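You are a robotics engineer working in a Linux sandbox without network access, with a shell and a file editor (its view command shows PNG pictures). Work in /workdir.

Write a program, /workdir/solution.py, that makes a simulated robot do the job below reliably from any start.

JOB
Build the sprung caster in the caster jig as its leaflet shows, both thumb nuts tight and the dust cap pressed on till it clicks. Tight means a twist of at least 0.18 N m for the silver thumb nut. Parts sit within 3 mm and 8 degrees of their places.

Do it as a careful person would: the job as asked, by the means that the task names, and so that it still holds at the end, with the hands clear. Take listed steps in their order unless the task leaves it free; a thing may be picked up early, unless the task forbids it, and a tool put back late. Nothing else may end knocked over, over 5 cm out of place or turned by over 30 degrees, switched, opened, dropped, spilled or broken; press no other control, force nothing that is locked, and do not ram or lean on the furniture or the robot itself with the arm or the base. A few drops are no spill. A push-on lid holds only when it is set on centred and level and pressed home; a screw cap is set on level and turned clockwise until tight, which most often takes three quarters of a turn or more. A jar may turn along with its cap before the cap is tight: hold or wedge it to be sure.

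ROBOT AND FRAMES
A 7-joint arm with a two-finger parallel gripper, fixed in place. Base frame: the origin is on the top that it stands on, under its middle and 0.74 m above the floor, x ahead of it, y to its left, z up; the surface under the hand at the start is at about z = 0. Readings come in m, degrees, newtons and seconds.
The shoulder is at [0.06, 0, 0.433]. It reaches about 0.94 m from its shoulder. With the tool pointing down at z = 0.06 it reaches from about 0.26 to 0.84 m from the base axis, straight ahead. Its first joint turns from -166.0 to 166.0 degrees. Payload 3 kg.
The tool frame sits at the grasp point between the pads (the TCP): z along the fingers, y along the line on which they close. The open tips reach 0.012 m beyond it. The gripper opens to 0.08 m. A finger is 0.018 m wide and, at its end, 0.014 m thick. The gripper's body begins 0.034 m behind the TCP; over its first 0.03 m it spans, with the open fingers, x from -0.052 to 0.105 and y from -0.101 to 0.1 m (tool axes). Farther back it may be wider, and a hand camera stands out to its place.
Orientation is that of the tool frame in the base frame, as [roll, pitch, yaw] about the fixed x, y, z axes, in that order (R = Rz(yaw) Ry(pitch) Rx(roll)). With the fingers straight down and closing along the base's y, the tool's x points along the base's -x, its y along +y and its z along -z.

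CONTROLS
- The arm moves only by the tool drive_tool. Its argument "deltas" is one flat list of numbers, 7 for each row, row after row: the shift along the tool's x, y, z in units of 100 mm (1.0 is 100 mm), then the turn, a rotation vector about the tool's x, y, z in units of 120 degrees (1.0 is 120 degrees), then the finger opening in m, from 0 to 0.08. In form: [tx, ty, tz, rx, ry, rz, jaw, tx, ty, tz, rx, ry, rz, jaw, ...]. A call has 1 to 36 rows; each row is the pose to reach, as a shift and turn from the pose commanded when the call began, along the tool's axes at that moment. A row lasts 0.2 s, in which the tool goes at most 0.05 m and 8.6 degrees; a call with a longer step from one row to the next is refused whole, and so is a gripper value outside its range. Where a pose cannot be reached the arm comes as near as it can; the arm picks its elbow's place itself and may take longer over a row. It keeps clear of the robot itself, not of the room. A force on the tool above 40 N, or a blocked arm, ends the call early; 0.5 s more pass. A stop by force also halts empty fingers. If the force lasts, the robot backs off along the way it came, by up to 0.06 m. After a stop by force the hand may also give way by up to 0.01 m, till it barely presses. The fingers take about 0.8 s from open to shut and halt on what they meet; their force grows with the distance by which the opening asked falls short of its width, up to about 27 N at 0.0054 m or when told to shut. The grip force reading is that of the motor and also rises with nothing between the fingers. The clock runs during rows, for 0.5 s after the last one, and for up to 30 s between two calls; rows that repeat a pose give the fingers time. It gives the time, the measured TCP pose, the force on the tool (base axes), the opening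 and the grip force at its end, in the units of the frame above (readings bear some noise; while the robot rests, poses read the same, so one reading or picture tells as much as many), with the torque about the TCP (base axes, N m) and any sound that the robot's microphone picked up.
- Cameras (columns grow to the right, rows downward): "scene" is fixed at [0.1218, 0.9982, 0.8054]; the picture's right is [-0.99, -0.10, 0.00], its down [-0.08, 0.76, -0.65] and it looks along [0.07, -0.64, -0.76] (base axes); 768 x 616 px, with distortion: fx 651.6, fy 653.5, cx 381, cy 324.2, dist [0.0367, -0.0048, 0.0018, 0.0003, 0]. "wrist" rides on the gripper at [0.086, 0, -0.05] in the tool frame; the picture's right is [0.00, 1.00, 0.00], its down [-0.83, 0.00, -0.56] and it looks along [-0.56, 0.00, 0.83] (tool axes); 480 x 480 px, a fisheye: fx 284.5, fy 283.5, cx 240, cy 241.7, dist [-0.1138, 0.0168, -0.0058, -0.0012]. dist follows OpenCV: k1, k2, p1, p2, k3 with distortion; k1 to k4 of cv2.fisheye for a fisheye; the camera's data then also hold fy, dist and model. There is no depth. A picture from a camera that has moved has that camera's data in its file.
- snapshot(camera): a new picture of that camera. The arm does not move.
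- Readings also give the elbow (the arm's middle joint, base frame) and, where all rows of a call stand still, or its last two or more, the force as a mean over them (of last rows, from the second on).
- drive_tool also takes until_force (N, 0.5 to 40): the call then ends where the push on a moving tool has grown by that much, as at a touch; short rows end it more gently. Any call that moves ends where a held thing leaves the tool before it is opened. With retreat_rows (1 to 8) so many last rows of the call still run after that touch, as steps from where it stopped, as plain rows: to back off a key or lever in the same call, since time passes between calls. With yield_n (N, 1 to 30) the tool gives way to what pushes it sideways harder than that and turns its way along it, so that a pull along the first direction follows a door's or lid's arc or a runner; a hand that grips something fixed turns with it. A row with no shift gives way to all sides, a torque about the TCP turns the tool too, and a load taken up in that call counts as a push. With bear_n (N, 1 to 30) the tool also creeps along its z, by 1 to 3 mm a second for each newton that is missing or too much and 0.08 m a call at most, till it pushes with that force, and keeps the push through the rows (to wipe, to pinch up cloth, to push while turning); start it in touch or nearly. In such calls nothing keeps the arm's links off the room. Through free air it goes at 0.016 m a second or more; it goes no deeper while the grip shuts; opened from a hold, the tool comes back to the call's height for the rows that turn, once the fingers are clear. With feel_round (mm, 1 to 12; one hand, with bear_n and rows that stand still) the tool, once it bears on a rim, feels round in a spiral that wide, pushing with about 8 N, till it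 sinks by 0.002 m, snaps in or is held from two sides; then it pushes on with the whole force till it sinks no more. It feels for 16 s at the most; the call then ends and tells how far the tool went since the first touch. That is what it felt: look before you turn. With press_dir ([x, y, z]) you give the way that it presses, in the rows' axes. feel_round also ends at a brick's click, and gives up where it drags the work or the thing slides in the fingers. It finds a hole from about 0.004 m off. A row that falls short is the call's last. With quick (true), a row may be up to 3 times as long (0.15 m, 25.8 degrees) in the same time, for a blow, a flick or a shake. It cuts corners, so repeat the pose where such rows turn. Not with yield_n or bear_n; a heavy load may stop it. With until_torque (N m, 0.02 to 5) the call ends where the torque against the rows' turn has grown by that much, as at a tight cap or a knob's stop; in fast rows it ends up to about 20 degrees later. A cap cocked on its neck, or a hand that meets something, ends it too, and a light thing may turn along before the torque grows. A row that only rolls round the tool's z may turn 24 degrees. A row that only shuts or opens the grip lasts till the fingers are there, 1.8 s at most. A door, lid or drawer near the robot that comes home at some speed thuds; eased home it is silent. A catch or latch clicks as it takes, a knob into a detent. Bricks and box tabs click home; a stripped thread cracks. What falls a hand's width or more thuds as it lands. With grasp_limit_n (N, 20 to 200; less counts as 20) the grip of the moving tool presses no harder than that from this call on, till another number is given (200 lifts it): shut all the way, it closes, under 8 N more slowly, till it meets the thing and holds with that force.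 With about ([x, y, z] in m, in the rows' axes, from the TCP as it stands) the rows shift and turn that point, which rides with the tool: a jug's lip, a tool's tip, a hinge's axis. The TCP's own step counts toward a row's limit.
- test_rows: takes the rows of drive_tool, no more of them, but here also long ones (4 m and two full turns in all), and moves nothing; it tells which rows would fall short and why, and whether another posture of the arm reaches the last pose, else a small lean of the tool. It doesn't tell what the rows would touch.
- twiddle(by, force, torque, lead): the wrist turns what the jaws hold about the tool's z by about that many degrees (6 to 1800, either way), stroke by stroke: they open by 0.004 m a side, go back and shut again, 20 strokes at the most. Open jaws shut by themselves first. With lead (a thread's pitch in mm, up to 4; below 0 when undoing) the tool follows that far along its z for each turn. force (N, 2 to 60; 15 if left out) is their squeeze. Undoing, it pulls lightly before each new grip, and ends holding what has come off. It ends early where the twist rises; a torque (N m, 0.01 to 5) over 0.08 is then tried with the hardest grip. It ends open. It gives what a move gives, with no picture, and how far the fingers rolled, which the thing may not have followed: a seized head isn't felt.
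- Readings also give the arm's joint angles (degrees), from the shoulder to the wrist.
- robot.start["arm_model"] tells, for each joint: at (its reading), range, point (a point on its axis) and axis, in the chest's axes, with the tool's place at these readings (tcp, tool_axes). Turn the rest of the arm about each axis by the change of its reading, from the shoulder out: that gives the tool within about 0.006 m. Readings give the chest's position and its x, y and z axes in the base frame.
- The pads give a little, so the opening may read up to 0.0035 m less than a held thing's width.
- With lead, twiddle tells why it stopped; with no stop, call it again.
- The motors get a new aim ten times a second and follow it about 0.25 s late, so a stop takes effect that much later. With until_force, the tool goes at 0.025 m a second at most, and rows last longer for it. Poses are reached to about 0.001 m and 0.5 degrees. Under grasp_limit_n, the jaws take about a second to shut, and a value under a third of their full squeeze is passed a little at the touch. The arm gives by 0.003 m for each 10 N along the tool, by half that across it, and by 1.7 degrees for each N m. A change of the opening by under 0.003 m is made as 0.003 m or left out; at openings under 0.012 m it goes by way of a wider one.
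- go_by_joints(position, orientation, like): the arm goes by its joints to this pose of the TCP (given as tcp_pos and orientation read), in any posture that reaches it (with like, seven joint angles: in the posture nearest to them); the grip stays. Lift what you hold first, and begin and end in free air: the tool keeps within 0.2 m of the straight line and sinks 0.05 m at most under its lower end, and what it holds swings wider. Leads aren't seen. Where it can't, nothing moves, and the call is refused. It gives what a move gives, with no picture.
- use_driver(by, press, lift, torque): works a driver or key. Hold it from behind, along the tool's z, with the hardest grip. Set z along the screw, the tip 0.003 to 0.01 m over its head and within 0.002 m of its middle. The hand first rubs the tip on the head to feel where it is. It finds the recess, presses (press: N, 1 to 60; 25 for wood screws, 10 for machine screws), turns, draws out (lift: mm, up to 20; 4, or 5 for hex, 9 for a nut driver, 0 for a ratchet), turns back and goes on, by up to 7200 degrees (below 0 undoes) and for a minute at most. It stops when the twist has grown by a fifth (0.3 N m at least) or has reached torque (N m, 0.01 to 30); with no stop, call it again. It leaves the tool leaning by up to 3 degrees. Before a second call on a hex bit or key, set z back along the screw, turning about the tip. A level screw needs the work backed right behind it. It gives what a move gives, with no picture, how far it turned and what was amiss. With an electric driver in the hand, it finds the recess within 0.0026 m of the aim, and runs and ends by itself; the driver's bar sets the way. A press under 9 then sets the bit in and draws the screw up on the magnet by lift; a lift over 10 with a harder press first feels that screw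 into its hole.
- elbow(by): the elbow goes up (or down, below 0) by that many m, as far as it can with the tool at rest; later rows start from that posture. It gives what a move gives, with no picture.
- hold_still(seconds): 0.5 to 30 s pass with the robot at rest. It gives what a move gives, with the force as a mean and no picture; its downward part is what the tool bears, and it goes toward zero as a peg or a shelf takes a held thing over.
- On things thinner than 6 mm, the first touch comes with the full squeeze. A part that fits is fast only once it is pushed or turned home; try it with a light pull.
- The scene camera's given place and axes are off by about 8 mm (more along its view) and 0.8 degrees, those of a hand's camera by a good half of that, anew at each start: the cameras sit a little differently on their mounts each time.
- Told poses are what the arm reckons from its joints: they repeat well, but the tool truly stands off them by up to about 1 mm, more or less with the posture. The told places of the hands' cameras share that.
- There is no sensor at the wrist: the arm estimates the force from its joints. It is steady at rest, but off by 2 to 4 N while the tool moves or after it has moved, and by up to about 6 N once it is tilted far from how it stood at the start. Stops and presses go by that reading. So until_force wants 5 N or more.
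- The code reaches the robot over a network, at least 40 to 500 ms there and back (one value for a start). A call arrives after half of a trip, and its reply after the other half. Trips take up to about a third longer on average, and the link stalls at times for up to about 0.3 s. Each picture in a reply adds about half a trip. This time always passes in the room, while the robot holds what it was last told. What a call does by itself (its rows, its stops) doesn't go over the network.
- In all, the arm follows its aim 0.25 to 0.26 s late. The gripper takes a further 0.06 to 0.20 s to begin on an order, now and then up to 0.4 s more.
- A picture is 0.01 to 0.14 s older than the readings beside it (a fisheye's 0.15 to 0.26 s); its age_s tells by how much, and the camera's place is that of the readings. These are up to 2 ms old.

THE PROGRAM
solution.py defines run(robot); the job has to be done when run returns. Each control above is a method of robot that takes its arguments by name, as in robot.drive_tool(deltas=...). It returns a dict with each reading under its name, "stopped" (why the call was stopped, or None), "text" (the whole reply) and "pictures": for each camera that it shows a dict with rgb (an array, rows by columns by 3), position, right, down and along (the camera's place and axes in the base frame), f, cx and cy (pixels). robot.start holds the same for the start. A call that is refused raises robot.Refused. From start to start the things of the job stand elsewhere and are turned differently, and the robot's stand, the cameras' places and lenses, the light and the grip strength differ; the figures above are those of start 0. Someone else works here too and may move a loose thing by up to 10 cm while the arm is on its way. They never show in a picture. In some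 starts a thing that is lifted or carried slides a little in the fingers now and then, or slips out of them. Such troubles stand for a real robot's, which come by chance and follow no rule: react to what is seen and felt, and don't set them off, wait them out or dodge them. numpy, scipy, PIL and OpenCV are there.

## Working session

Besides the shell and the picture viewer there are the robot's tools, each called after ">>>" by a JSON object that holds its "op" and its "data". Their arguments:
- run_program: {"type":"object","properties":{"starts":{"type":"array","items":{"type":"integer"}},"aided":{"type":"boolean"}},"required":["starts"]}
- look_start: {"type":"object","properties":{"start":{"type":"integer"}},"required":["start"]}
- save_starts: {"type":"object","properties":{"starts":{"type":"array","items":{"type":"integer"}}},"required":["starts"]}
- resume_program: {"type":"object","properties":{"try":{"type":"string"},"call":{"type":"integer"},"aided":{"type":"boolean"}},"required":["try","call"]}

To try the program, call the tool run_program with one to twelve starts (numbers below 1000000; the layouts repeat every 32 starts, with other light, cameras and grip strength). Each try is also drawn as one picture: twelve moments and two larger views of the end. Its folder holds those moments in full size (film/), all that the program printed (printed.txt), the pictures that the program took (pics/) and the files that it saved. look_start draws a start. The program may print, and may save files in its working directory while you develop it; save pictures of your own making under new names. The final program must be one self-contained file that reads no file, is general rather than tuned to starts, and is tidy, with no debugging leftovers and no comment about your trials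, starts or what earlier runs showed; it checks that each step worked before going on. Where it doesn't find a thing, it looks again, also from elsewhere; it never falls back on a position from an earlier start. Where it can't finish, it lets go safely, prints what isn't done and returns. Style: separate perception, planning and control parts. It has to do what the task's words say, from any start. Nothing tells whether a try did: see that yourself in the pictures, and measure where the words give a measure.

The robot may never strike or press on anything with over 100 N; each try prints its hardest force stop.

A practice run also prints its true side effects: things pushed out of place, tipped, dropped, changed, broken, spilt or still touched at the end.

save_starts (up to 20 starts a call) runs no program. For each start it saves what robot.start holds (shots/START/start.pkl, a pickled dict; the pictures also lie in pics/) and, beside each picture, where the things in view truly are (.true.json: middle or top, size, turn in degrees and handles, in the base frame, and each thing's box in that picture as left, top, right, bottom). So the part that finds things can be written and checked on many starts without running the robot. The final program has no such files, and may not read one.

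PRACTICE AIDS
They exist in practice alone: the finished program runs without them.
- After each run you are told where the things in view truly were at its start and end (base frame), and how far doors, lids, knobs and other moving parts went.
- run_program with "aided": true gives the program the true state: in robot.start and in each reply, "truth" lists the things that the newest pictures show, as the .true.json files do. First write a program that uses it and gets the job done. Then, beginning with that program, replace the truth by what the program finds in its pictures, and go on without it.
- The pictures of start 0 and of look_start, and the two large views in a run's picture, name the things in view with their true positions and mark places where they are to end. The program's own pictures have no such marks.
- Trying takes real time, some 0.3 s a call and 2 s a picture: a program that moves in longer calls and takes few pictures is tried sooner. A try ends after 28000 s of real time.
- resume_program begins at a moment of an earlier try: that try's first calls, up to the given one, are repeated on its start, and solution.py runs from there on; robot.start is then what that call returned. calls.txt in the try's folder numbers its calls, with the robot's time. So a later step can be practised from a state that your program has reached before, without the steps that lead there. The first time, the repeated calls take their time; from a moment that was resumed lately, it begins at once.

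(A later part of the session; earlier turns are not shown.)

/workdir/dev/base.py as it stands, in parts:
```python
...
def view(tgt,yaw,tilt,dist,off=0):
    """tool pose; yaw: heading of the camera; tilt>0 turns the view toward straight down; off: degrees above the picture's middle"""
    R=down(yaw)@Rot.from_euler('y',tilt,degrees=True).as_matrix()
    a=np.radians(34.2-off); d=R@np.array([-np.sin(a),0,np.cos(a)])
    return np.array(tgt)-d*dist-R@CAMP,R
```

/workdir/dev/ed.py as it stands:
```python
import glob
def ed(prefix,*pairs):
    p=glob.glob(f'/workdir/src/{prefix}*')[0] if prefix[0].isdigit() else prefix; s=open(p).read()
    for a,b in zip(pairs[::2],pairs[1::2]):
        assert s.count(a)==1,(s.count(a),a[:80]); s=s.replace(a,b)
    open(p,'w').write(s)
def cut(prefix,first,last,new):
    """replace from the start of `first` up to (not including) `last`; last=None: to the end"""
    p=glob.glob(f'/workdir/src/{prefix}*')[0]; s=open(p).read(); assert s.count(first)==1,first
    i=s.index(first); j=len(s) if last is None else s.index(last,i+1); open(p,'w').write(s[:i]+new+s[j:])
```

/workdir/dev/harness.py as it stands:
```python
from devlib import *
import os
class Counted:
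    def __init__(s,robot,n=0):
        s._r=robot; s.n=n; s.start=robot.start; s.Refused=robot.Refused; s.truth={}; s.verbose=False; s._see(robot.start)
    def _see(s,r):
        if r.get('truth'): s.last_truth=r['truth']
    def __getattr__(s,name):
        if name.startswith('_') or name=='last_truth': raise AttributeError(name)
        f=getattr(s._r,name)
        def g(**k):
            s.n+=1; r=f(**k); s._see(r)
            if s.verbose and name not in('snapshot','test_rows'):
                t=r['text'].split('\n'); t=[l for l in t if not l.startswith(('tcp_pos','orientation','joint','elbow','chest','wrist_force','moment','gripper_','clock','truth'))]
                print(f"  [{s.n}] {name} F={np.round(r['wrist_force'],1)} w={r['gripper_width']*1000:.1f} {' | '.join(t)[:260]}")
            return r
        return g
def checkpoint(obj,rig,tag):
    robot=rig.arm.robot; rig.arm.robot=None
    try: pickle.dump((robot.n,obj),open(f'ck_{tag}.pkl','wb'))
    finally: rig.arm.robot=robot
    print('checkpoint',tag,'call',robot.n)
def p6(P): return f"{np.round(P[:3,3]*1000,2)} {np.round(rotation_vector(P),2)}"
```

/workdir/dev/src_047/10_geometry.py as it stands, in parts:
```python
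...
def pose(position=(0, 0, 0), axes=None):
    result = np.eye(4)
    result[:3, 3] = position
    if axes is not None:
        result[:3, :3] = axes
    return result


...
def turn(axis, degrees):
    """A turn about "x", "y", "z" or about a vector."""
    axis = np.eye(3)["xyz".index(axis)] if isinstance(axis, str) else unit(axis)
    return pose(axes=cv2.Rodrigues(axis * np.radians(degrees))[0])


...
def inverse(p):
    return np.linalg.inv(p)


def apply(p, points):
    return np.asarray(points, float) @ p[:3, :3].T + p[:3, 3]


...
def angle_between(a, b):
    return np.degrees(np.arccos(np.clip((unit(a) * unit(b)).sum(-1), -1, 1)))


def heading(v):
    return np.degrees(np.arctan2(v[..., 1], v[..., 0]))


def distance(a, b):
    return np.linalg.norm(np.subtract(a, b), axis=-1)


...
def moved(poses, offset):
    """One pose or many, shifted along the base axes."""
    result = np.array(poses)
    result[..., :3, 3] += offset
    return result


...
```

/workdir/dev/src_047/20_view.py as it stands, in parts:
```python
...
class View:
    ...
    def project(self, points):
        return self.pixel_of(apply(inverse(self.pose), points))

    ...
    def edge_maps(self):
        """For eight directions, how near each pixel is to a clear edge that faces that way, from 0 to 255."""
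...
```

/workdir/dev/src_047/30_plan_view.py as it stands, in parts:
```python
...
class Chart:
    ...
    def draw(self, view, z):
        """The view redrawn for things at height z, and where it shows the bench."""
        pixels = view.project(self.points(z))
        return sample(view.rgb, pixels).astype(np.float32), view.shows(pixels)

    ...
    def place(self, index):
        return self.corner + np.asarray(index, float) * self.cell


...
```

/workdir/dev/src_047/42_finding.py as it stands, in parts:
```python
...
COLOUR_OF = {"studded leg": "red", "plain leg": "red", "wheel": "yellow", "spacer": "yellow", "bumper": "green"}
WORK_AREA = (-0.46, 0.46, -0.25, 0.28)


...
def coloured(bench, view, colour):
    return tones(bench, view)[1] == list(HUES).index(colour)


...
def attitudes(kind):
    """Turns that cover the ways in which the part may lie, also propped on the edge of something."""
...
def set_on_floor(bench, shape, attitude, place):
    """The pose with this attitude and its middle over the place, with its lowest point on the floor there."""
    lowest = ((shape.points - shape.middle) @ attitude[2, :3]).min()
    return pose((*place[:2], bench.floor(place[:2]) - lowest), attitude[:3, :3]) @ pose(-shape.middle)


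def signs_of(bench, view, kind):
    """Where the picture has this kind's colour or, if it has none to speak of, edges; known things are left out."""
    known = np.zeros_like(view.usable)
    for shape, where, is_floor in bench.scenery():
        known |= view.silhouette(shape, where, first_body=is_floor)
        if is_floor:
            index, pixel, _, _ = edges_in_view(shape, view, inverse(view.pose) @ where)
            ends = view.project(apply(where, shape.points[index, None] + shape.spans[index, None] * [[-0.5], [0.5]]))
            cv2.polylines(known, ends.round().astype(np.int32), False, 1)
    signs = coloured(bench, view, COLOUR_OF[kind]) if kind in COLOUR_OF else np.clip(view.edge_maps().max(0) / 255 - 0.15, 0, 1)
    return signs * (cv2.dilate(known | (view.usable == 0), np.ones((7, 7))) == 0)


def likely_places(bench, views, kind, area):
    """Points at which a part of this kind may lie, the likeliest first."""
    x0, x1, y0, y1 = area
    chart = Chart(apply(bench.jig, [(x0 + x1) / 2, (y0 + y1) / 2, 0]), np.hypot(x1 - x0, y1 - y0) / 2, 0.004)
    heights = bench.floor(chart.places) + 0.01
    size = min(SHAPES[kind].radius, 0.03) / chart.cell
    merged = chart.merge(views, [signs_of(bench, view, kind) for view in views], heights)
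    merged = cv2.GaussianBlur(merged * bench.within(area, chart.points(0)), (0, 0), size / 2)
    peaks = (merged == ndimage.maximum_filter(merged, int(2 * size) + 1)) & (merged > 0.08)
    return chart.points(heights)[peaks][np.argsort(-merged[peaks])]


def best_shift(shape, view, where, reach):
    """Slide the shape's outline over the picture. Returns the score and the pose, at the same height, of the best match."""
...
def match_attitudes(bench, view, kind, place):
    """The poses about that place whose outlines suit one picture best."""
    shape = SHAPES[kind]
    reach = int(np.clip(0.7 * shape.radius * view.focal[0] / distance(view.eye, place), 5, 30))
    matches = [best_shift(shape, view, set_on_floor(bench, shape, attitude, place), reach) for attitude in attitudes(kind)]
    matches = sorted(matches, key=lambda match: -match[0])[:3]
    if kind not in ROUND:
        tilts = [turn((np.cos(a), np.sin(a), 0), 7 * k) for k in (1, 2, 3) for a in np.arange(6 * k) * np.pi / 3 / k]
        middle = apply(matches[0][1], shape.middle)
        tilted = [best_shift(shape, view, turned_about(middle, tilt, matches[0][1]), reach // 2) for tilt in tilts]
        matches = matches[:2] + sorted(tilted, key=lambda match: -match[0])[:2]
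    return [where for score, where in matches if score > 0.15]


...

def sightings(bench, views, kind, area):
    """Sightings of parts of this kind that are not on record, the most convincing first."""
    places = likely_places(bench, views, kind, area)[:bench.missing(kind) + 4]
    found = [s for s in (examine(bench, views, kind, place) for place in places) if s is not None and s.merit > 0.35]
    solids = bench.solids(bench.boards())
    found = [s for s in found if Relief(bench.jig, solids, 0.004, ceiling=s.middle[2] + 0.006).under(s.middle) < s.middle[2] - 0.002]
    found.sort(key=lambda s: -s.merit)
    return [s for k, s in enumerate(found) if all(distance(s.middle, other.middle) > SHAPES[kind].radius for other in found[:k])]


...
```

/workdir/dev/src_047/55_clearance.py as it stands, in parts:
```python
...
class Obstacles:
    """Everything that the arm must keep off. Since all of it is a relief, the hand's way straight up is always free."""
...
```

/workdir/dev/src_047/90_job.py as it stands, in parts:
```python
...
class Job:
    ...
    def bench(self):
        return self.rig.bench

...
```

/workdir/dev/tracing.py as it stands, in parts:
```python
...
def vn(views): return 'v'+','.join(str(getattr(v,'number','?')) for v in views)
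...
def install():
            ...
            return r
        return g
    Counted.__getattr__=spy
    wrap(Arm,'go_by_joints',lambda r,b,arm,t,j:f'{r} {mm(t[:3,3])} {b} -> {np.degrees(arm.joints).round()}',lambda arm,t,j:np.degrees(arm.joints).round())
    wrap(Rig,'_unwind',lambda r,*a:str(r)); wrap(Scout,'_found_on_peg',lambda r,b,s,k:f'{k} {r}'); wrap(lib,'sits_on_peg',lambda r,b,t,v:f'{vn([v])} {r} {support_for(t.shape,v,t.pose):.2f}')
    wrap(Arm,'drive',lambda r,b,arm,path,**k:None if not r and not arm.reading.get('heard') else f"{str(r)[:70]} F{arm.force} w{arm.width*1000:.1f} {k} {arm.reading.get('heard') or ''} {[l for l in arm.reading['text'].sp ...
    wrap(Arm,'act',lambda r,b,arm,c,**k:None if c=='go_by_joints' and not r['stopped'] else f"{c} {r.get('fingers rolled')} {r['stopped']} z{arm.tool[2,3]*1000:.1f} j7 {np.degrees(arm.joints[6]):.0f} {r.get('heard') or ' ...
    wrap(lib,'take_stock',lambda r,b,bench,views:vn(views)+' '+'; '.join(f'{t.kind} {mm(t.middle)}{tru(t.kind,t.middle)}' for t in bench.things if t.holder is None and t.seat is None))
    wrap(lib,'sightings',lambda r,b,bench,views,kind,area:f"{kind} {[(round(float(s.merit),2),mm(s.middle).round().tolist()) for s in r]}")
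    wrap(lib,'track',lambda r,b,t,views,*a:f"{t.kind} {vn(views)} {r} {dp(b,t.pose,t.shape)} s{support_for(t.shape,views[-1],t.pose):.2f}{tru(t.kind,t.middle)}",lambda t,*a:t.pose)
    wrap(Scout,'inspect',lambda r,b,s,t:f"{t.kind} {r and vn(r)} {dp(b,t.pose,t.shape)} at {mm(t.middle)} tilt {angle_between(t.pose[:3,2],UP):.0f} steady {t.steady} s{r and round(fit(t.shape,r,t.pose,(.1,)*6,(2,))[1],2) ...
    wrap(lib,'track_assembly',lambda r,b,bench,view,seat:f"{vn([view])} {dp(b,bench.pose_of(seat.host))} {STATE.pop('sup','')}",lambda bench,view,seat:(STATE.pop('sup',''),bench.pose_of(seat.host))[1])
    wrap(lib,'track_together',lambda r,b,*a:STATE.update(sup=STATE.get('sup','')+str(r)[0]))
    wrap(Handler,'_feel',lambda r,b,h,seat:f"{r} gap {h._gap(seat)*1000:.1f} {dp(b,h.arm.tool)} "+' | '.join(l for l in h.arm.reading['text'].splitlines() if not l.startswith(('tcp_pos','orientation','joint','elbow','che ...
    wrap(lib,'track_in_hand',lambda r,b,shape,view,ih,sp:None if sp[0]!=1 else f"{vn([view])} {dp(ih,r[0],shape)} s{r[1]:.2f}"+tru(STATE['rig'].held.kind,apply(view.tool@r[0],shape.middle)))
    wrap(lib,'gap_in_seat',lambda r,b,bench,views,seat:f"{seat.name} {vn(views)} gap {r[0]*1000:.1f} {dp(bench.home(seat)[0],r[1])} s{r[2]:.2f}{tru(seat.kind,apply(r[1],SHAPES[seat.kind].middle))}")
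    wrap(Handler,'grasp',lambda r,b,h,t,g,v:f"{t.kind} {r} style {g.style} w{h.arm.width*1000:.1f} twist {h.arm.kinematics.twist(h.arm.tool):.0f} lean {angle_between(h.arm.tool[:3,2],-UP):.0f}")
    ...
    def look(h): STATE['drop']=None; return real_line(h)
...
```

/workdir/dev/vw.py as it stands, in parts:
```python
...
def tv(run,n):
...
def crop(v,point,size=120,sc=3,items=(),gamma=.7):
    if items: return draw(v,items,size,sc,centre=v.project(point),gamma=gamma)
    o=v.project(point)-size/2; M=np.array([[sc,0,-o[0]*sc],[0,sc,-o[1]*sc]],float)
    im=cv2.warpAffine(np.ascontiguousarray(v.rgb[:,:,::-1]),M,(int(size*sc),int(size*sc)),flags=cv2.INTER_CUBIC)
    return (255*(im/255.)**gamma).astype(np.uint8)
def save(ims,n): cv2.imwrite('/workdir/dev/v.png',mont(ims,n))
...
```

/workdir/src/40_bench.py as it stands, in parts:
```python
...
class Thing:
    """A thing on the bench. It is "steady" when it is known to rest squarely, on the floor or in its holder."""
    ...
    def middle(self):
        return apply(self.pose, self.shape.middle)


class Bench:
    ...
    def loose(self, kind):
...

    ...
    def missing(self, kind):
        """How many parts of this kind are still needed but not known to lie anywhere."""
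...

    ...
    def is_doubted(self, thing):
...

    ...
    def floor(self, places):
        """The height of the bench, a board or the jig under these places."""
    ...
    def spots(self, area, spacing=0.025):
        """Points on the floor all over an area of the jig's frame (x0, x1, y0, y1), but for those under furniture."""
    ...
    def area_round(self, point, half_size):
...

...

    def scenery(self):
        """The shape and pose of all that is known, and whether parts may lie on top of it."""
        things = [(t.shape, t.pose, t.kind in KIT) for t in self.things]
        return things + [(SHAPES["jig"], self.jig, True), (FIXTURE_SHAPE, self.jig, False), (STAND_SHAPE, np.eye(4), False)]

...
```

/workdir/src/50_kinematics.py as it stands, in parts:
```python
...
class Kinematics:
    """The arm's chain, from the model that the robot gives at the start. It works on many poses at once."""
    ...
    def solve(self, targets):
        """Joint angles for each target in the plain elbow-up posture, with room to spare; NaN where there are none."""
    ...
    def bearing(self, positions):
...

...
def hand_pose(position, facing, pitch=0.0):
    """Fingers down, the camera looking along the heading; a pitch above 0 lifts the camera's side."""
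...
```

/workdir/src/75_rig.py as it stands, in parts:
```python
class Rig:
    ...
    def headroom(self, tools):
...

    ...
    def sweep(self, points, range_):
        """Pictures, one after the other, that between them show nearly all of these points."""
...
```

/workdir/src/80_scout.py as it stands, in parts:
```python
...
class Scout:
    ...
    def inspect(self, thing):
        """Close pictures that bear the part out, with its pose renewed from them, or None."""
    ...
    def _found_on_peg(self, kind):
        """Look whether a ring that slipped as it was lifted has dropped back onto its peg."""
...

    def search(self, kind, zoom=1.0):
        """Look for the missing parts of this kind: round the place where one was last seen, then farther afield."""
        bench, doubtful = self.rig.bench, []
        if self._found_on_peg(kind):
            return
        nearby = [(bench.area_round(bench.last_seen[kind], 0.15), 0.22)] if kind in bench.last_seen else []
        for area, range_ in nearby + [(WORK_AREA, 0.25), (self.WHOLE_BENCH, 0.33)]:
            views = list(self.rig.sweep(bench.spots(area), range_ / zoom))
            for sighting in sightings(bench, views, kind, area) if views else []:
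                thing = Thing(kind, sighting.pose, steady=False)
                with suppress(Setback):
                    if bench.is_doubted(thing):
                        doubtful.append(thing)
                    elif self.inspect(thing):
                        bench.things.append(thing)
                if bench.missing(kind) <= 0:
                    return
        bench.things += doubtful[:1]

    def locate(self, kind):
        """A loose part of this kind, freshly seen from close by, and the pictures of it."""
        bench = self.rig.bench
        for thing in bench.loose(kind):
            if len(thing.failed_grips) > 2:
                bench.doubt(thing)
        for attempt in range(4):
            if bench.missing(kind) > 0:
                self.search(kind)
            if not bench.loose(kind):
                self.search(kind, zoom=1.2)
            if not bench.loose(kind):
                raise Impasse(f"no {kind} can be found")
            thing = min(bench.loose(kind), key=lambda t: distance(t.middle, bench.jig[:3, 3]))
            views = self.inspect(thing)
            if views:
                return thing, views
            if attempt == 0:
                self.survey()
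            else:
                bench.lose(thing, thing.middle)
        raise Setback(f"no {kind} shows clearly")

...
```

```bash
cd /workdir/dev; cat > t_far.py <<'E'
from vw import *
from t_why import culprit
def load(run,n,layout):
    v=tv(run,n); start=pickle.load(open(f'/workdir/shots/{layout}/start.pkl','rb')); return v,v.bench,Kinematics(start)
if __name__=='__main__':
  for run,n,layout,kind in (('051_start401',645,17,'nut'),('051_start403',390,19,'bumper')):
    v,b,kin=load(run,n,layout); th=b.loose(kind)[0]
    print(run,'shoulder',kin.shoulder.round(3),'at',th.middle.round(3),'jig',apply(inverse(b.jig),th.middle).round(3),'r',distance(th.middle[:2],kin.shoulder[:2]),'bearing',kin.bearing(th.middle),'jig heading',heading(b.jig[:3,0]))
    for lean in (0,10,20,30,40,50,60):
        row=[]
        for tw in (0,90,180,-90):
            br=kin.bearing(th.middle); T=pose(th.middle*[1,1,0]+[0,0,.012])@turn('z',br)@turn('y',-lean)@hand_pose((0,0,0),tw)
            best=None
            for d in np.arange(0,.2,.002):
                if np.isfinite(kin.solve(moved(T,-d*apply(turn('z',br),[1,0,0])))[0,0]): best=d; break
            row.append(f'tw{tw}: short {best*1000:.0f} room {Obstacles(b,(th,)).headroom(T,.035,BARE)[0]*1000:.0f}' if best is not None else '-')
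        print(lean,row)
E
python t_far.py; python - <<'E'
from vw import *
ims=[]
for run,n in (('051_start401',636),('051_start401',633),('051_start403',381),('051_start403',378)):
    v=tv(run,n); ims.append(np.ascontiguousarray(v.rgb[:,:,::-1]))
save(ims,2)
E
```

```text
051_start401 shoulder [ 0.06  -0.     0.433] at [0.381 0.832 0.008] jig [-0.437  0.106  0.008] r 0.8918471064487251 bearing 68.88549308229065 jig heading -89.9524203571038
0 ['tw0: short 120 room -74', 'tw90: short 120 room -58', 'tw180: short 120 room -74', 'tw-90: short 120 room -58']
10 ['tw0: short 92 room -74', 'tw90: short 92 room -54', 'tw180: short 92 room -74', 'tw-90: short 92 room -59']
20 ['tw0: short 70 room -74', 'tw90: short 70 room -59', 'tw180: short 70 room -74', 'tw-90: short 70 room -62']
30 ['tw0: short 56 room -74', 'tw90: short 56 room -64', 'tw180: short 56 room -74', 'tw-90: short 56 room -62']
40 ['tw0: short 52 room -81', 'tw90: short 52 room -71', 'tw180: short 52 room -81', 'tw-90: short 52 room -62']
50 ['tw0: short 64 room -88', 'tw90: short 64 room -78', 'tw180: short 64 room -88', 'tw-90: short 64 room -61']
60 ['tw0: short 92 room -95', 'tw90: short 92 room -85', 'tw180: short 92 room -95', 'tw-90: short 92 room -62']
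051_start403 shoulder [ 0.06  -0.     0.433] at [0.353 0.835 0.02 ] jig [-0.442  0.075  0.02 ] r 0.8852998649998859 bearing 70.65923642278072 jig heading -90.14000713659233
0 ['tw0: short 114 room -58', 'tw90: short 114 room -51', 'tw180: short 114 room -58', 'tw-90: short 114 room -28']
10 ['tw0: short 86 room -62', 'tw90: short 86 room -54', 'tw180: short 86 room -62', 'tw-90: short 86 room -20']
20 ['tw0: short 64 room -68', 'tw90: short 64 room -59', 'tw180: short 64 room -68', 'tw-90: short 64 room -10']
30 ['tw0: short 48 room -74', 'tw90: short 50 room -64', 'tw180: short 48 room -74', 'tw-90: short 48 room -14']
40 ['tw0: short 46 room -81', 'tw90: short 46 room -71', 'tw180: short 46 room -81', 'tw-90: short 46 room -27']
50 ['tw0: short 58 room -88', 'tw90: short 58 room -78', 'tw180: short 58 room -88', 'tw-90: short 58 room -43']
60 ['tw0: short 86 room -95', 'tw90: short 86 room -85', 'tw180: short 86 room -95', 'tw-90: short 86 room -58']
```

View /workdir/dev/v.png

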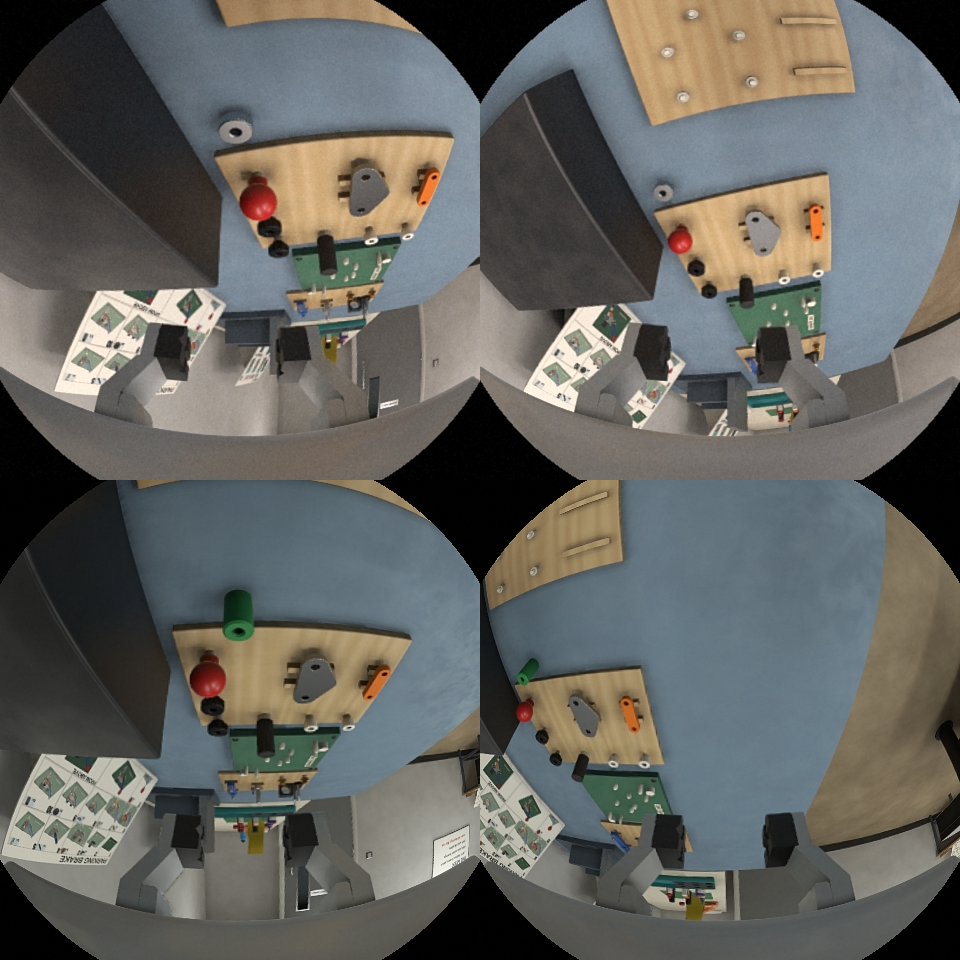

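```bash
cd /workdir/dev; cat > t_mv.py <<'E'
import glob,re,numpy as np
n=0
for d in sorted(glob.glob('/workdir/runs/0[45]*_start*')):
    try: L=open(d+'/log.txt').read().splitlines()
    except OSError: continue
    if not any('TRUE' in l for l in L) or len(L)<100: continue
    n+=1; last={}; dropped=set()
    for l in L:
        m=re.search(r'DROPPED ([a-z ]+) \[|the ([a-z ]+) has slipped',l)
        if m: dropped.add(m.group(1) or m.group(2))
        m=re.search(r'^\[(\d+) t(\d+)\] (track|inspect) ([a-z ]+?) (v[\d,]+|None) .*TRUE\[(.*?)\]',l)
        if not m: continue
        t=np.array(m.group(6).split(),float); k=m.group(4)
        a=re.search(r' at \[(.*?)\]',l)
        if a: last[k]=np.array(a.group(1).split(),float)
        if 12<np.hypot(*t[:2])<110 and k not in dropped:
            p=last.get(k); print(d[-12:],int(d[-3:])%32,'t',m.group(2),m.group(3),k,t.round(),'from',p if p is None else (p.round(),round(np.hypot(p[0]-60,p[1])),round(np.hypot(p[0]-60+t[0],p[1]+t[1])))); break
print(n)
E
python t_mv.py
```

```text
043_start245 21 t 830 inspect plain leg [-23. -54.  -6.] from (array([ 250., -115.,   22.]), 222, 238)
043_start247 23 t 577 inspect plain leg [-23. -30.  -2.] from (array([219., -29.,  21.]), 162, 148)
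043_start248 24 t 301 inspect wheel [ 81. -61.  -6.] from (array([494., 187.,  22.]), 472, 530)
043_start254 30 t 714 inspect plain leg [  3. -50.  -3.] from (array([169., 206.,  21.]), 233, 192)
045_start267 11 t 684 track nut [-74.  35.   0.] from (array([163., 295.,   8.]), 312, 331)
045_start268 12 t 538 track nut [-32.  61.   0.] from (array([195., 293.,   8.]), 323, 369)
045_start270 14 t 450 track bumper [-73.  16.   0.] from (array([351., 109.,  20.]), 311, 251)
045_start272 16 t 797 track cap [-43. -32.   1.] from (array([ 327., -106.,   25.]), 287, 263)
046_start318 30 t 783 track nut [ 12. -55.   0.] from (array([312., 374.,   8.]), 451, 414)
046_start319 31 t 648 track cap [-21. -22.   0.] from (array([ 339., -227.,   26.]), 360, 359)
048_start363 11 t 427 inspect bumper [-82.   3.   0.] from (array([213., 240.,  20.]), 285, 253)
048_start373 21 t 111 inspect bumper [-78. -22.   0.] from (array([342., -76.,  20.]), 292, 226)
051_start401 17 t 840 track nut [-21.  73.   0.] from (array([403., 759.,   8.]), 832, 892)
051_start403 19 t 411 track bumper [-56.  82.   0.] from (array([409., 754.,  20.]), 830, 885)
051_start408 24 t 719 inspect nut [-50.  35.  -4.] from (array([630.,   9.,  12.]), 571, 523)
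56
```

```bash
cd /workdir/dev; W=230 ./lg 051_start413 '===== crown' 22; echo; W=230 ./lg 051_start385 '===== pivot nut' 30
```

```text
[287 t410] ===== crown real 760 cpu 66 peak 334MB now 179
[290 t414] track_board narrow board v290 True d[-0.1 0.1 0.] r[0. 0. 0.] 
[290 t414] track crown v290 True d[-0. 0.2 -0.4] r[0.1 -0.1 0.3] s0.88 TRUE[-0.2 -0.4 0.4] tilt 90 
[290 t414] inspect crown v290 d[-0.1 0.3 -0.4] r[0.1 -0.1 0.3] at [696.2 -361.6 29.6] steady True s0.86 TRUE[-0.2 -0.4 0.4] tilt 90 
[293 t417] track crown v290,293 True d[0.1 0.1 -0.1] r[-0.1 -0.1 -0.2] s0.77 TRUE[-0.3 -0.5 0.5] tilt 90 
[296 t422] _descend lag [-0.2 0.8 0.2] aim [0.8 0.6 1.] F[-0.7 0.5 -0.2] 
[297 t422] track crown v290,293,297 True d[-0.1 -0. -0.2] r[0. 0.1 -0.] s0.72 TRUE[-0.2 -0.5 0.6] tilt 90 
[299 t424] track_in_hand v299 d[0.1 0.1 -0.] r[-0.1 0. -0.4] s0.70 TRUE[-0.4 -0.2 0.6] tilt 90 
[299 t424] grasp crown True style (((22, 0, 28), 90), 0, 5) w29.8 twist 7 lean 0 (16s)
[303 t430] act drive_tool None None z135.8 j7 21 
[304 t431] DROPPED crown [602.1 -189.1 135.7] None
[304 t431] drive injected slip F[-1.8 2. -1.7] w0.0 {}  (8s)
[304 t431] travel !! the arm stopped on its way: injected slip
[307 t435] _check_hold !! the crown has slipped out of the fingers
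[308 t435] track_assembly v308 d[0.9 1. 0.] r[0. 0. -0.7] T 
[308 t435] gap_in_seat crown v308 gap 48.1 d[0.6 -0. 48.1] r[-0.1 0.1 -0.6] s0.41 TRUE[1.4 -1.8 -7.8] tilt 106 
[311 t440] gap_in_seat crown v308,311 gap 44.7 d[0.3 -0.4 44.7] r[-0.1 0.1 -0.4] s0.27 TRUE[1.5 -1.5 -4.4] tilt 106 
[314 t445] gap_in_seat crown v308,311,314 gap 44.2 d[0.7 -0.4 44.2] r[0. 0.1 -0.1] s0.32 TRUE[1. -1.6 -3.8] tilt 106 
[314 t445] _found_on_peg crown False 
[327 t460] sightings crown  
[358 t507] sightings crown  (8s)
[387 t558] sightings crown  (13s)

[463 t790] ===== pivot nut real 1497 cpu 108 peak 341MB now 183
[469 t802] inspect nut v466,469 d[1.2 -0.9 0.] r[-0.3 -2.9 8.7] at [209.3 -139.3 10.9] tilt 50 steady True s0.33 TRUE[-0.3 2.3 1.1] tilt 54 (14s)
[473 t814] track nut v466,469,473 True d[0.7 -0. 0.2] r[-0.2 -0. -1.] s0.60 TRUE[-1. 2.3 0.8] tilt 54 
[475 t819] _descend lag [0. -0.7 -0.] aim [0. 0. 0.] F[-1.6 0.3 1.6] 
[476 t819] track nut v466,469,473,476 True d[0. 0.1 0.] r[-0.4 0. -1.5] s0.56 TRUE[-1. 2.2 0.8] tilt 54 
[478 t821] track_in_hand v478 d[0.3 -0.6 0.] r[0. -0.1 -0.1] s0.53 TRUE[0.1 2. 0.7] tilt 53 
[478 t821] grasp nut True style (6, 'across', 80, 11) w24.8 twist -42 lean 33 (23s)
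[483 t830] _look_at_load v483 d[0.1 0.5 0.4] r[0. 0.2 0.] s0.52 
[488 t840] park done (22s)
[494 t847] inspect nut v491,494 d[1. 6. -1.6] r[-21.2 22.4 -47.9] at [323.7 210.7 7.8] steady True s0.64 TRUE[-0.7 1.3 0.2] (16s)
[497 t856] track nut v491,494,497 True d[0.2 -0.1 -0.] r[-0. 0. -0.1] s0.63 TRUE[-0.9 1.3 0.2] 
[499 t861] _descend lag [-0.6 -0.5 -0.2] aim [0. 0. 0.] F[-0.4 0.5 1.5] 
[500 t861] track nut v491,494,497,500 True d[-0.1 -0.3 0.7] r[-0.1 -0. -1.5] s0.57 TRUE[-0.8 1.6 -0.5] 
[502 t864] track_in_hand v502 d[-0.1 0.3 -0.] r[-0.1 0.1 -0.1] s0.63 TRUE[-1.2 1.2 -0.5] 
[502 t864] grasp nut True style ('across', 0, 5) w25.1 twist 22 lean 0 (22s)
[506 t870] act drive_tool None None z117.9 j7 -36 
[507 t872] DROPPED nut [392.6 -23.6 117.8] None
[507 t872] drive injected slip F[-0.4 0.6 1.4] w0.0 {}  
[507 t872] travel !! the arm stopped on its way: injected slip
[510 t876] _check_hold !! the nut has slipped out of the fingers
[511 t876] track_assembly v511 d[-0.3 -0.2 0.] r[-0. -0. 0.1] T 
[511 t876] gap_in_seat pivot nut v511 gap 1.1 d[-0. 0.3 1.1] r[-0. -0. -0.] s0.17 TRUE[-1.6 47.2 -9.4] tilt 3 
[514 t882] gap_in_seat pivot nut v511,514 gap 0.5 d[0.1 0.2 0.5] r[-0. 0. -0.1] s0.14 TRUE[-1.8 47.4 -8.9] tilt 3 
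[517 t886] gap_in_seat pivot nut v511,514,517 gap 0.7 d[0. 0. 0.7] r[-0. 0. 0.] s0.12 TRUE[-1.7 47.5 -9.1] tilt 3 
[517 t886] _found_on_peg nut False 
[532 t904] sightings nut  
[596 t1040] sightings nut [(0.6, [-285.0, -121.0, 12.0])] 
[604 t1066] inspect nut None d[0. 0. 0.] r[-0. -0. 0.] at [-285. -121.1 12.2] tilt 80 steady False sNone TRUE[676. 146.1 74.8] tilt 3 (22s)
[604 t1066] search nut (195s)
[609 t1080] track_assembly v609 d[1. 1.4 0.] r[0.1 0. 0.1] T 
```

```bash
cd /workdir/dev; python - <<'E'
from vw import *
ims=[]
for run,ns in (('051_start413',(308,311,314)),('051_start385',(511,514,517))):
    for n in ns:
        v=tv(run,n); ims.append(crop(v,apply(v.bench.jig,[0.01,0,.06]),260,1.4))
save(ims,3)
E
grep -h "DROPPED" ../runs/051*/log.txt | wc -l; for r in 387 388 392 393 401; do grep -B0 -A7 "DROPPED" ../runs/051_start$r/log.txt | grep -B7 -A0 "gap_in_seat" | grep "DROPPED\|gap_in" | cut -c1-170; done
```

```text
26
[609 t998] DROPPED cap [420.3   9.3  54.8] None
[615 t1005] gap_in_seat dust cap v615 gap -0.9 d[0.7 0.6 0. ] r[-0.  0.  0.] s0.30 TRUE[-31.8 -53.1 -44.7] tilt 180 
[618 t1011] gap_in_seat dust cap v615,618 gap -0.1 d[0.1 0.  0.1] r[0. 0. 0.] s0.24 TRUE[-31.1 -52.6 -44.7] tilt 180 
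[621 t1016] gap_in_seat dust cap v615,618,621 gap -0.5 d[ 0.4  0.4 -0.1] r[0.1 0.1 0. ] s0.24 TRUE[-31.4 -52.9 -44.5] tilt 180 
[383 t486] DROPPED wheel [433.  175.6 130.2] None
[387 t490] gap_in_seat wheel v387 gap 1.1 d[ 0.4 -0.1  1.1] r[0.  0.1 0. ] s0.18 TRUE[ 150.8 -116.   -39.9] tilt 180 
[390 t494] gap_in_seat wheel v387,390 gap 1.0 d[0.5 0.  1. ] r[0.1 0.  0. ] s0.20 TRUE[ 150.8 -116.1  -39.8] tilt 180 
[393 t500] gap_in_seat wheel v387,390,393 gap 0.2 d[0.3 0.2 0.2] r[ 0.1 -0.1  0. ] s0.15 TRUE[ 150.9 -116.3  -39. ] tilt 180 
[111 t176] DROPPED bearing [526.3 224.9 113.4] None
[115 t180] gap_in_seat lower bearing v115 gap -0.4 d[-0.1 -0.1 -0.4] r[ 0.  -0.  -0.1] s0.53 TRUE[ 0.4 -1.3  1.2] tilt 0 
[182 t280] DROPPED bearing [525.2 225.6 126.3] thud
[195 t301] gap_in_seat upper bearing v195 gap -1.4 d[-0.2  0.  -1.4] r[-0.   0.  -0.1] s0.29 TRUE[ -0.3  -1.5 -15.9] tilt 0 
[441 t661] DROPPED bumper [594.7 215.8 122.2] None
[445 t665] gap_in_seat bumper v445 gap 0.1 d[ 0.  -0.1  0.1] r[ 0.1 -0.1 -0.1] s0.86 TRUE[ 0.1 -0.4  0.7] tilt 0 
[256 t370] DROPPED crown [ 388.9 -191.3  135.5] None
[260 t374] gap_in_seat crown v260 gap -0.8 d[-0.1  0.6 -0.8] r[-0.   0.   1.1] s0.13 TRUE[-43.1  54.6 -33.7] tilt 90 
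[263 t379] gap_in_seat crown v260,263 gap -0.2 d[-0.8  0.5 -0.2] r[ 0.  -0.1  1.1] s0.20 TRUE[-42.4  54.7 -34.2] tilt 90 
[266 t383] gap_in_seat crown v260,263,266 gap 0.5 d[-0.7  0.3  0.5] r[-0.1 -0.1  0.7] s0.18 TRUE[-42.6  54.7 -34.9] tilt 90 
```

View /workdir/dev/v.png

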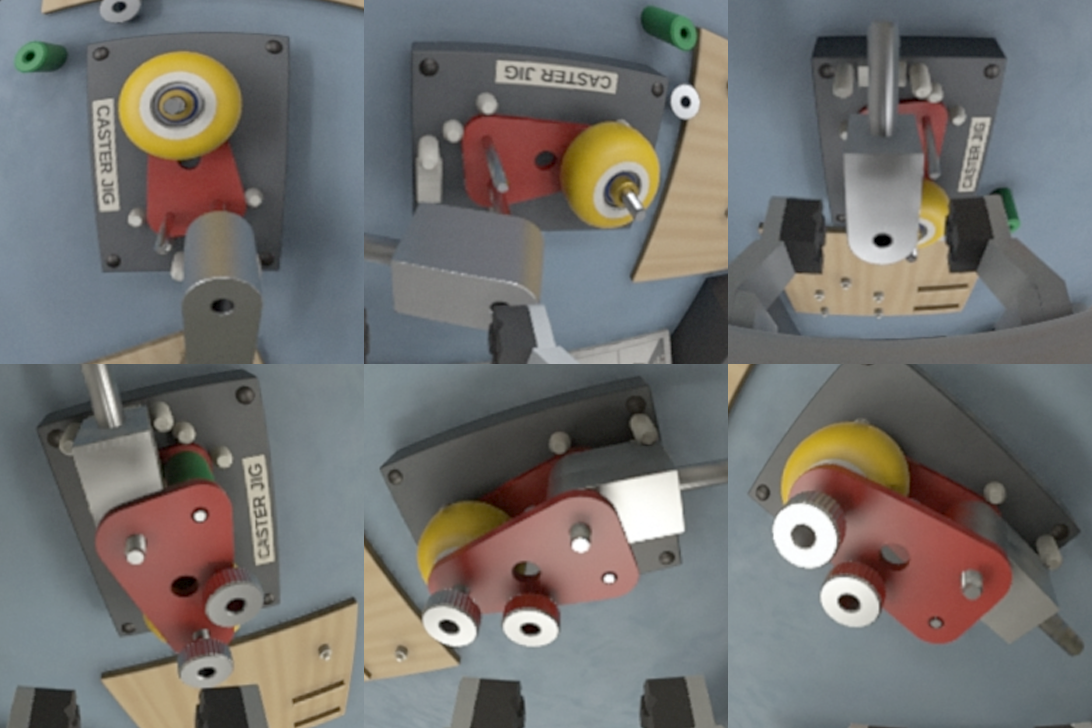

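```bash
cd /workdir/runs; for f in 04[0-68]*/log.txt 051*/log.txt; do grep -B4 -A0 "held thing left" $f | grep -v test_rows | grep "grasp \|held thing\|_look_at_load" | cut -c1-110 | sed "s|^|${f:0:12} |"; done | head -60; head -5 047_start346/calls.txt; grep -n -i "left the tool" 047_*/calls.txt | head
```

```text
040_start196 [453 t664] grasp nut True style ('across', 0, 5) w24.9 twist 21 lean 0 (13s)
040_start196 [455 t667] drive stopped in row 3: the held thing left the tool; the commanded pose is  F[-1.3 -0.8 -1.8] w0.0
040_start196 [545 t784] grasp nut True style ('corner', 1, -140) w24.4 twist 15 lean 39 (11s)
040_start196 [547 t787] drive stopped in row 3: the held thing left the tool; the commanded pose is  F[-0.1 -1.3 -3. ] w0.0
040_start196 [573 t814] grasp nut True style ('corner', 1, -140) w24.9 twist 17 lean 40 (11s)
040_start196 [577 t821] drive stopped in row 15: the held thing left the tool; the commanded pose is F[-0.1 -0.5  0.2] w0.0
040_start196 [577 t821] travel !! the arm stopped on its way: stopped in row 15: the held thing left the tool; the commande
040_start196 [577 t821] park !! the arm stopped on its way: stopped in row 15: the held thing left the tool; the commanded 
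041_start201 [60 t116] grasp studded leg True style (((31.0, 9.0, 42), 196.2), 0, 0) w72.2 twist 1 lean 0 (13s)
041_start201 [62 t119] drive stopped in row 3: the held thing left the tool; the commanded pose is  F[-1.1 -0.6 -0.4] w49.5
041_start201 [160 t273] drive stopped in row 32: the held thing left the tool; the commanded pose is F[0.4 0.4 0. ] w0.0 {}
041_start201 [160 t273] travel !! the arm stopped on its way: stopped in row 32: the held thing left the tool; the commande
041_start201 [160 t273] search !! the arm stopped on its way: stopped in row 32: the held thing left the tool; the commande
043_start228 [435 t928] grasp nut True style (6, 'across', -140, 11) w25.1 twist 20 lean 40 (15s)
043_start228 [439 t936] drive stopped in row 17: the held thing left the tool; the commanded pose is F[ 0.9 -0.7  0.3] w0.0
043_start228 [439 t936] travel !! the arm stopped on its way: stopped in row 17: the held thing left the tool; the commande
043_start228 [439 t936] park !! the arm stopped on its way: stopped in row 17: the held thing left the tool; the commanded 
043_start254 [161 t280] grasp wheel True style ('across', 0, 5) w57.3 twist 22 lean 0 (15s)
043_start254 [165 t286] drive stopped in row 6: the held thing left the tool; the commanded pose is  F[-0.6 -0.4  0.7] w0.0
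043_start254 [165 t286] travel !! the arm stopped on its way: stopped in row 6: the held thing left the tool; the commanded
045_start256 [323 t490] grasp plain leg True style (((33, 3.168, 3), 275.5), -10, 6) w48.4 twist 119 lean 10 (20s)
045_start256 [325 t492] drive stopped in row 1: the held thing left the tool; the commanded pose is  F[-2.3  1.1  0. ] w0.0
045_start256 [474 t699] grasp cap True style ('across', 100, 3) w30.8 twist 104 lean 11 (14s)
045_start256 [478 t705] drive stopped in row 9: the held thing left the tool; the commanded pose is  F[-1.4 -0.3  1.8] w0.0
045_start256 [478 t705] travel !! the arm stopped on its way: stopped in row 9: the held thing left the tool; the commanded
045_start261 [108 t174] grasp spacer True style ('across', 0, 8) w14.0 twist 27 lean 0 (15s)
045_start261 [112 t178] drive stopped in row 6: the held thing left the tool; the commanded pose is  F[1.4 0.3 0.9] w0.0 {}
045_start261 [112 t178] travel !! the arm stopped on its way: stopped in row 6: the held thing left the tool; the commanded
045_start271 [133 t209] grasp tube True style ('across', 0, 7) w11.9 twist 18 lean 0 (20s)
045_start271 [138 t214] _look_at_load v138 d[-0.   0.1 -0.4] r[-0.  -0.2 -0. ] s0.75 
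045_start271 [145 t228] drive stopped in row 2: the held thing left the tool; the commanded pose is  F[-1.8 -1.   1. ] w17.
046_start307 [130 t214] grasp tube True style ('across', 0, 7) w12.2 twist 28 lean 0 (31s)
046_start307 [135 t220] _look_at_load v135 d[-0.   0.  -0.4] r[-0.   0.2  0. ] s0.71 
046_start307 [141 t234] drive stopped in row 3: the held thing left the tool; the commanded pose is  F[-0.8 -0.6  1.3] w18.
046_start313 [273 t510] grasp bumper True style ('across', 0, 2) w21.2 twist -50 lean 0 (18s)
046_start313 [277 t516] drive stopped in row 5: the held thing left the tool; the commanded pose is  F[1.3 0.2 0.3] w0.0 {}
046_start313 [277 t516] travel !! the arm stopped on its way: stopped in row 5: the held thing left the tool; the commanded
046_start318 [499 t974] grasp barrel True style ('across', 80, 6) w31.2 twist 43 lean 10 (14s)
046_start318 [501 t977] drive stopped in row 1: the held thing left the tool; the commanded pose is  F[1.8 1.8 2. ] w0.0 {}
046_start319 [165 t244] grasp wheel True style ('across', 0, 5) w57.4 twist 66 lean 1 (25s)
046_start319 [167 t247] drive stopped in row 3: the held thing left the tool; the commanded pose is  F[ 0.2  0.  -2.4] w30.
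048_start357 [273 t389] grasp crown True style (((22, 0, 28), 90), -10, 5) w29.7 twist -1 lean 10 (15s)
048_start357 [276 t393] drive stopped in row 2: the held thing left the tool; the commanded pose is  F[-0.1  0.5  0.7] w0.0
048_start357 [454 t626] grasp nut True style (-6, 'across', 20, 11) w24.5 twist 39 lean 20 (16s)
048_start357 [456 t628] drive stopped in row 3: the held thing left the tool; the commanded pose is  F[ 0.4  0.  -1.4] w0.0
048_start358 [174 t302] grasp wheel True style ('across', 0, 5) w57.6 twist 31 lean 0 (16s)
048_start358 [176 t305] drive stopped in row 3: the held thing left the tool; the commanded pose is  F[ 1.4  0.4 -2. ] w47.
048_start362 [131 t228] grasp tube True style ('across', 0, 7) w12.2 twist 28 lean 0 (16s)
048_start362 [136 t234] _look_at_load v136 d[-0.   0.2 -0.1] r[0.  0.2 0. ] s0.74 
048_start362 [142 t249] drive stopped in row 3: the held thing left the tool; the commanded pose is  F[ 1.5 -2.3  1. ] w17.
048_start362 [434 t676] grasp bumper True style ('across', 0, 2) w21.1 twist 30 lean 0 (17s)
048_start362 [436 t680] drive stopped in row 3: the held thing left the tool; the commanded pose is  F[ 1.  -0.1 -0.9] w0.0
048_start365 [235 t339] grasp wheel True style ('across', 0, 5) w57.0 twist 7 lean 1 (14s)
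048_start365 [239 t344] drive stopped in row 3: the held thing left the tool; the commanded pose is  F[-0.1 -1.2  1.1] w0.0
048_start365 [239 t344] travel !! the arm stopped on its way: stopped in row 3: the held thing left the tool; the commanded
048_start367 [279 t495] grasp bumper True style ('across', 0, 2) w21.4 twist 137 lean 0 (16s)
048_start367 [283 t501] drive stopped in row 4: the held thing left the tool; the commanded pose is  F[0.5 1.8 1.8] w0.0 {}
048_start367 [283 t501] travel !! the arm stopped on its way: stopped in row 4: the held thing left the tool; the commanded
048_start374 [257 t427] grasp crown True style (((22, 0, 28), 90), 0, 5) w29.6 twist -39 lean 0 (18s)
048_start374 [260 t432] drive stopped in row 2: the held thing left the tool; the commanded pose is  F[-1.5 -0.6 -0.4] w0.0
1 0.1 s snapshot
2 0.2 s snapshot
3 1.8 s test_rows
4 5.2 s drive_tool
5 5.2 s snapshot
```

```bash
cd /workdir/dev; cat > e.py <<'E'
from ed import *
cut('80','    def search(','    def locate(','''    def _sightings(self, kind, zoom):
        """Sightings of such parts: round the place where one was last seen, on top of the caster, then farther afield."""
        rig, bench = self.rig, self.rig.bench

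        def swept(area, range_):
            views = list(rig.sweep(bench.spots(area), range_ / zoom))
            return sightings(bench, views, kind, area) if views else []

        if kind in bench.last_seen:
            yield from swept(bench.area_round(bench.last_seen[kind], 0.15), 0.22)
            top = apply(bench.jig, 0.06 * UP)
            views = [rig.look(top, rig.arm.kinematics.bearing(top) + twist, 0.2 / zoom, 20) for twist in (-70, 20, 110)]
            yield from sightings(bench, views, kind, JIG_AREA, PERCHES)
        yield from swept(WORK_AREA, 0.25)
        yield from swept(self.WHOLE_BENCH, 0.33)

    def search(self, kind, zoom=1.0):
        """Look for the missing parts of this kind."""
        bench, doubtful = self.rig.bench, []
        if self._found_on_peg(kind):
            return
        for sighting in self._sightings(kind, zoom):
            thing = Thing(kind, sighting.pose, steady=False)
            with suppress(Setback):
                if bench.is_doubted(thing):
                    doubtful.append(thing)
                elif self.inspect(thing):
                    bench.things.append(thing)
            if bench.missing(kind) <= 0:
                return
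        bench.things += doubtful[:1]

''')
ed('40','''    def scenery(self):
        """The shape and pose of all that is known, and whether parts may lie on top of it."""
        things = [(t.shape, t.pose, t.kind in KIT) for t in self.things]''','''    def scenery(self, on_caster):
        """The shape and pose of all that is known, and whether parts are to be looked for on top of it."""
        things = [(t.shape, t.pose, t.kind in KIT or (on_caster and t.seat is not None)) for t in self.things]''')
ed('42','''WORK_AREA = (-0.46, 0.46, -0.25, 0.28)
''','''WORK_AREA, JIG_AREA = (-0.46, 0.46, -0.25, 0.28), (-0.09, 0.11, -0.07, 0.07)
# Heights over the jig at which a dropped part may have come to rest on the caster.
PERCHES = (0.012, 0.028, 0.044, 0.06)
''','''def signs_of(bench, view, kind):''','''def signs_of(bench, view, kind, on_caster):''','bench.scenery():','bench.scenery(on_caster):',
'''    signs = coloured(bench, view, COLOUR_OF[kind]) if kind in COLOUR_OF else np.clip(view.edge_maps().max(0) / 255 - 0.15, 0, 1)
''','''    by_colour = kind in COLOUR_OF and not on_caster
    signs = coloured(bench, view, COLOUR_OF[kind]) if by_colour else np.clip(view.edge_maps().max(0) / 255 - 0.15, 0, 1)
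''','''def likely_places(bench, views, kind, area):
    """Points at which a part of this kind may lie, the likeliest first."""''','''def likely_places(bench, views, kind, area, perch):
    """Points at which a part of this kind may lie, that far above the floor, the likeliest first."""''',
'heights = bench.floor(chart.places) + 0.01','heights = bench.floor(chart.places) + 0.01 + perch',
'[signs_of(bench, view, kind) for','[signs_of(bench, view, kind, perch > 0) for',
'''    matches = [best_shift(shape, view, set_on_floor(bench, shape, attitude, place), reach) for attitude in attitudes(kind)]
''','''    guesses = [set_on_floor(bench, shape, attitude, place) for attitude in attitudes(kind)]
    guesses = [moved(where, UP * max(place[2] - 0.01 - apply(where, shape.middle)[2], 0)) for where in guesses]
    matches = [best_shift(shape, view, where, reach) for where in guesses]
''','''def sightings(bench, views, kind, area):''','''def sightings(bench, views, kind, area, perches=(0,)):''',
'''    places = likely_places(bench, views, kind, area)[:bench.missing(kind) + 4]
''','''    places = [place for perch in perches for place in likely_places(bench, views, kind, area, perch)[:bench.missing(kind) + 4]]
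''')
ed('tracing.py','lambda r,b,bench,views,kind,area:f"{kind} {[','lambda r,b,bench,views,kind,area,*p:f"{kind}{\'^\'*len(p)} {vn(views)[:24]} {[')
E
python e.py; cat > t_top.py <<'E'
from vw import *
def test(run,ns,kind,truth=None,lose=True):
    vs=[tv(run,n) for n in ns]; b=vs[0].bench
    if lose:
        t=min(b.loose(kind),key=lambda t:distance(t.middle,b.jig[:3,3]),default=None)
        if t is not None and distance(t.middle,b.jig[:3,3])<.15: b.things.remove(t)
    t0=time.time()
    for p in PERCHES:
        pl=likely_places(b,vs,kind,JIG_AREA,p)[:6]; print('  ',p,[(np.round((x-truth)*1000).astype(int).tolist()) for x in pl])
    r=sightings(b,vs,kind,JIG_AREA,PERCHES)
    print(run,kind,[(round(s.merit,2),((s.middle-truth)*1000).round().tolist(),round(float(angle_between(s.pose[:3,2],UP)))) for s in r],f'{time.time()-t0:.0f}s')
    return [draw(v,[(SHAPES[kind],s.pose) for s in r[:2]],260,1.4,centre=v.project(apply(b.jig,[0.01,0,.06]))) for v in vs]
if __name__=='__main__':
    ims=test('051_start413',(308,311,314),'crown',np.array([.603,-.202,.069]))+test('051_start385',(511,514,517),'nut',np.array([.394,.024,.087]))
    save(ims,3)
E
python t_top.py; grep -n "def draw" -A12 devlib.py
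```

```text
   0.012 [[20, -9, -47]]
   0.028 [[16, -5, -31]]
   0.044 [[12, 7, 13]]
   0.06 [[0, 23, 29]]
051_start413 crown [(np.float64(0.37), [2.0, 13.0, 11.0], 90)] 11s
   0.012 [[-24, 26, -37], [52, 14, -37]]
   0.028 [[-20, 22, -21]]
   0.044 [[-12, 10, -5]]
   0.06 [[-4, 2, 11]]
051_start385 nut [(np.float64(0.8), [-2.0, -0.0, 1.0], 2), (np.float64(0.39), [-11.0, 25.0, -49.0], 75), (np.float64(0.36), [-16.0, 13.0, -33.0], 121)] 8s
```

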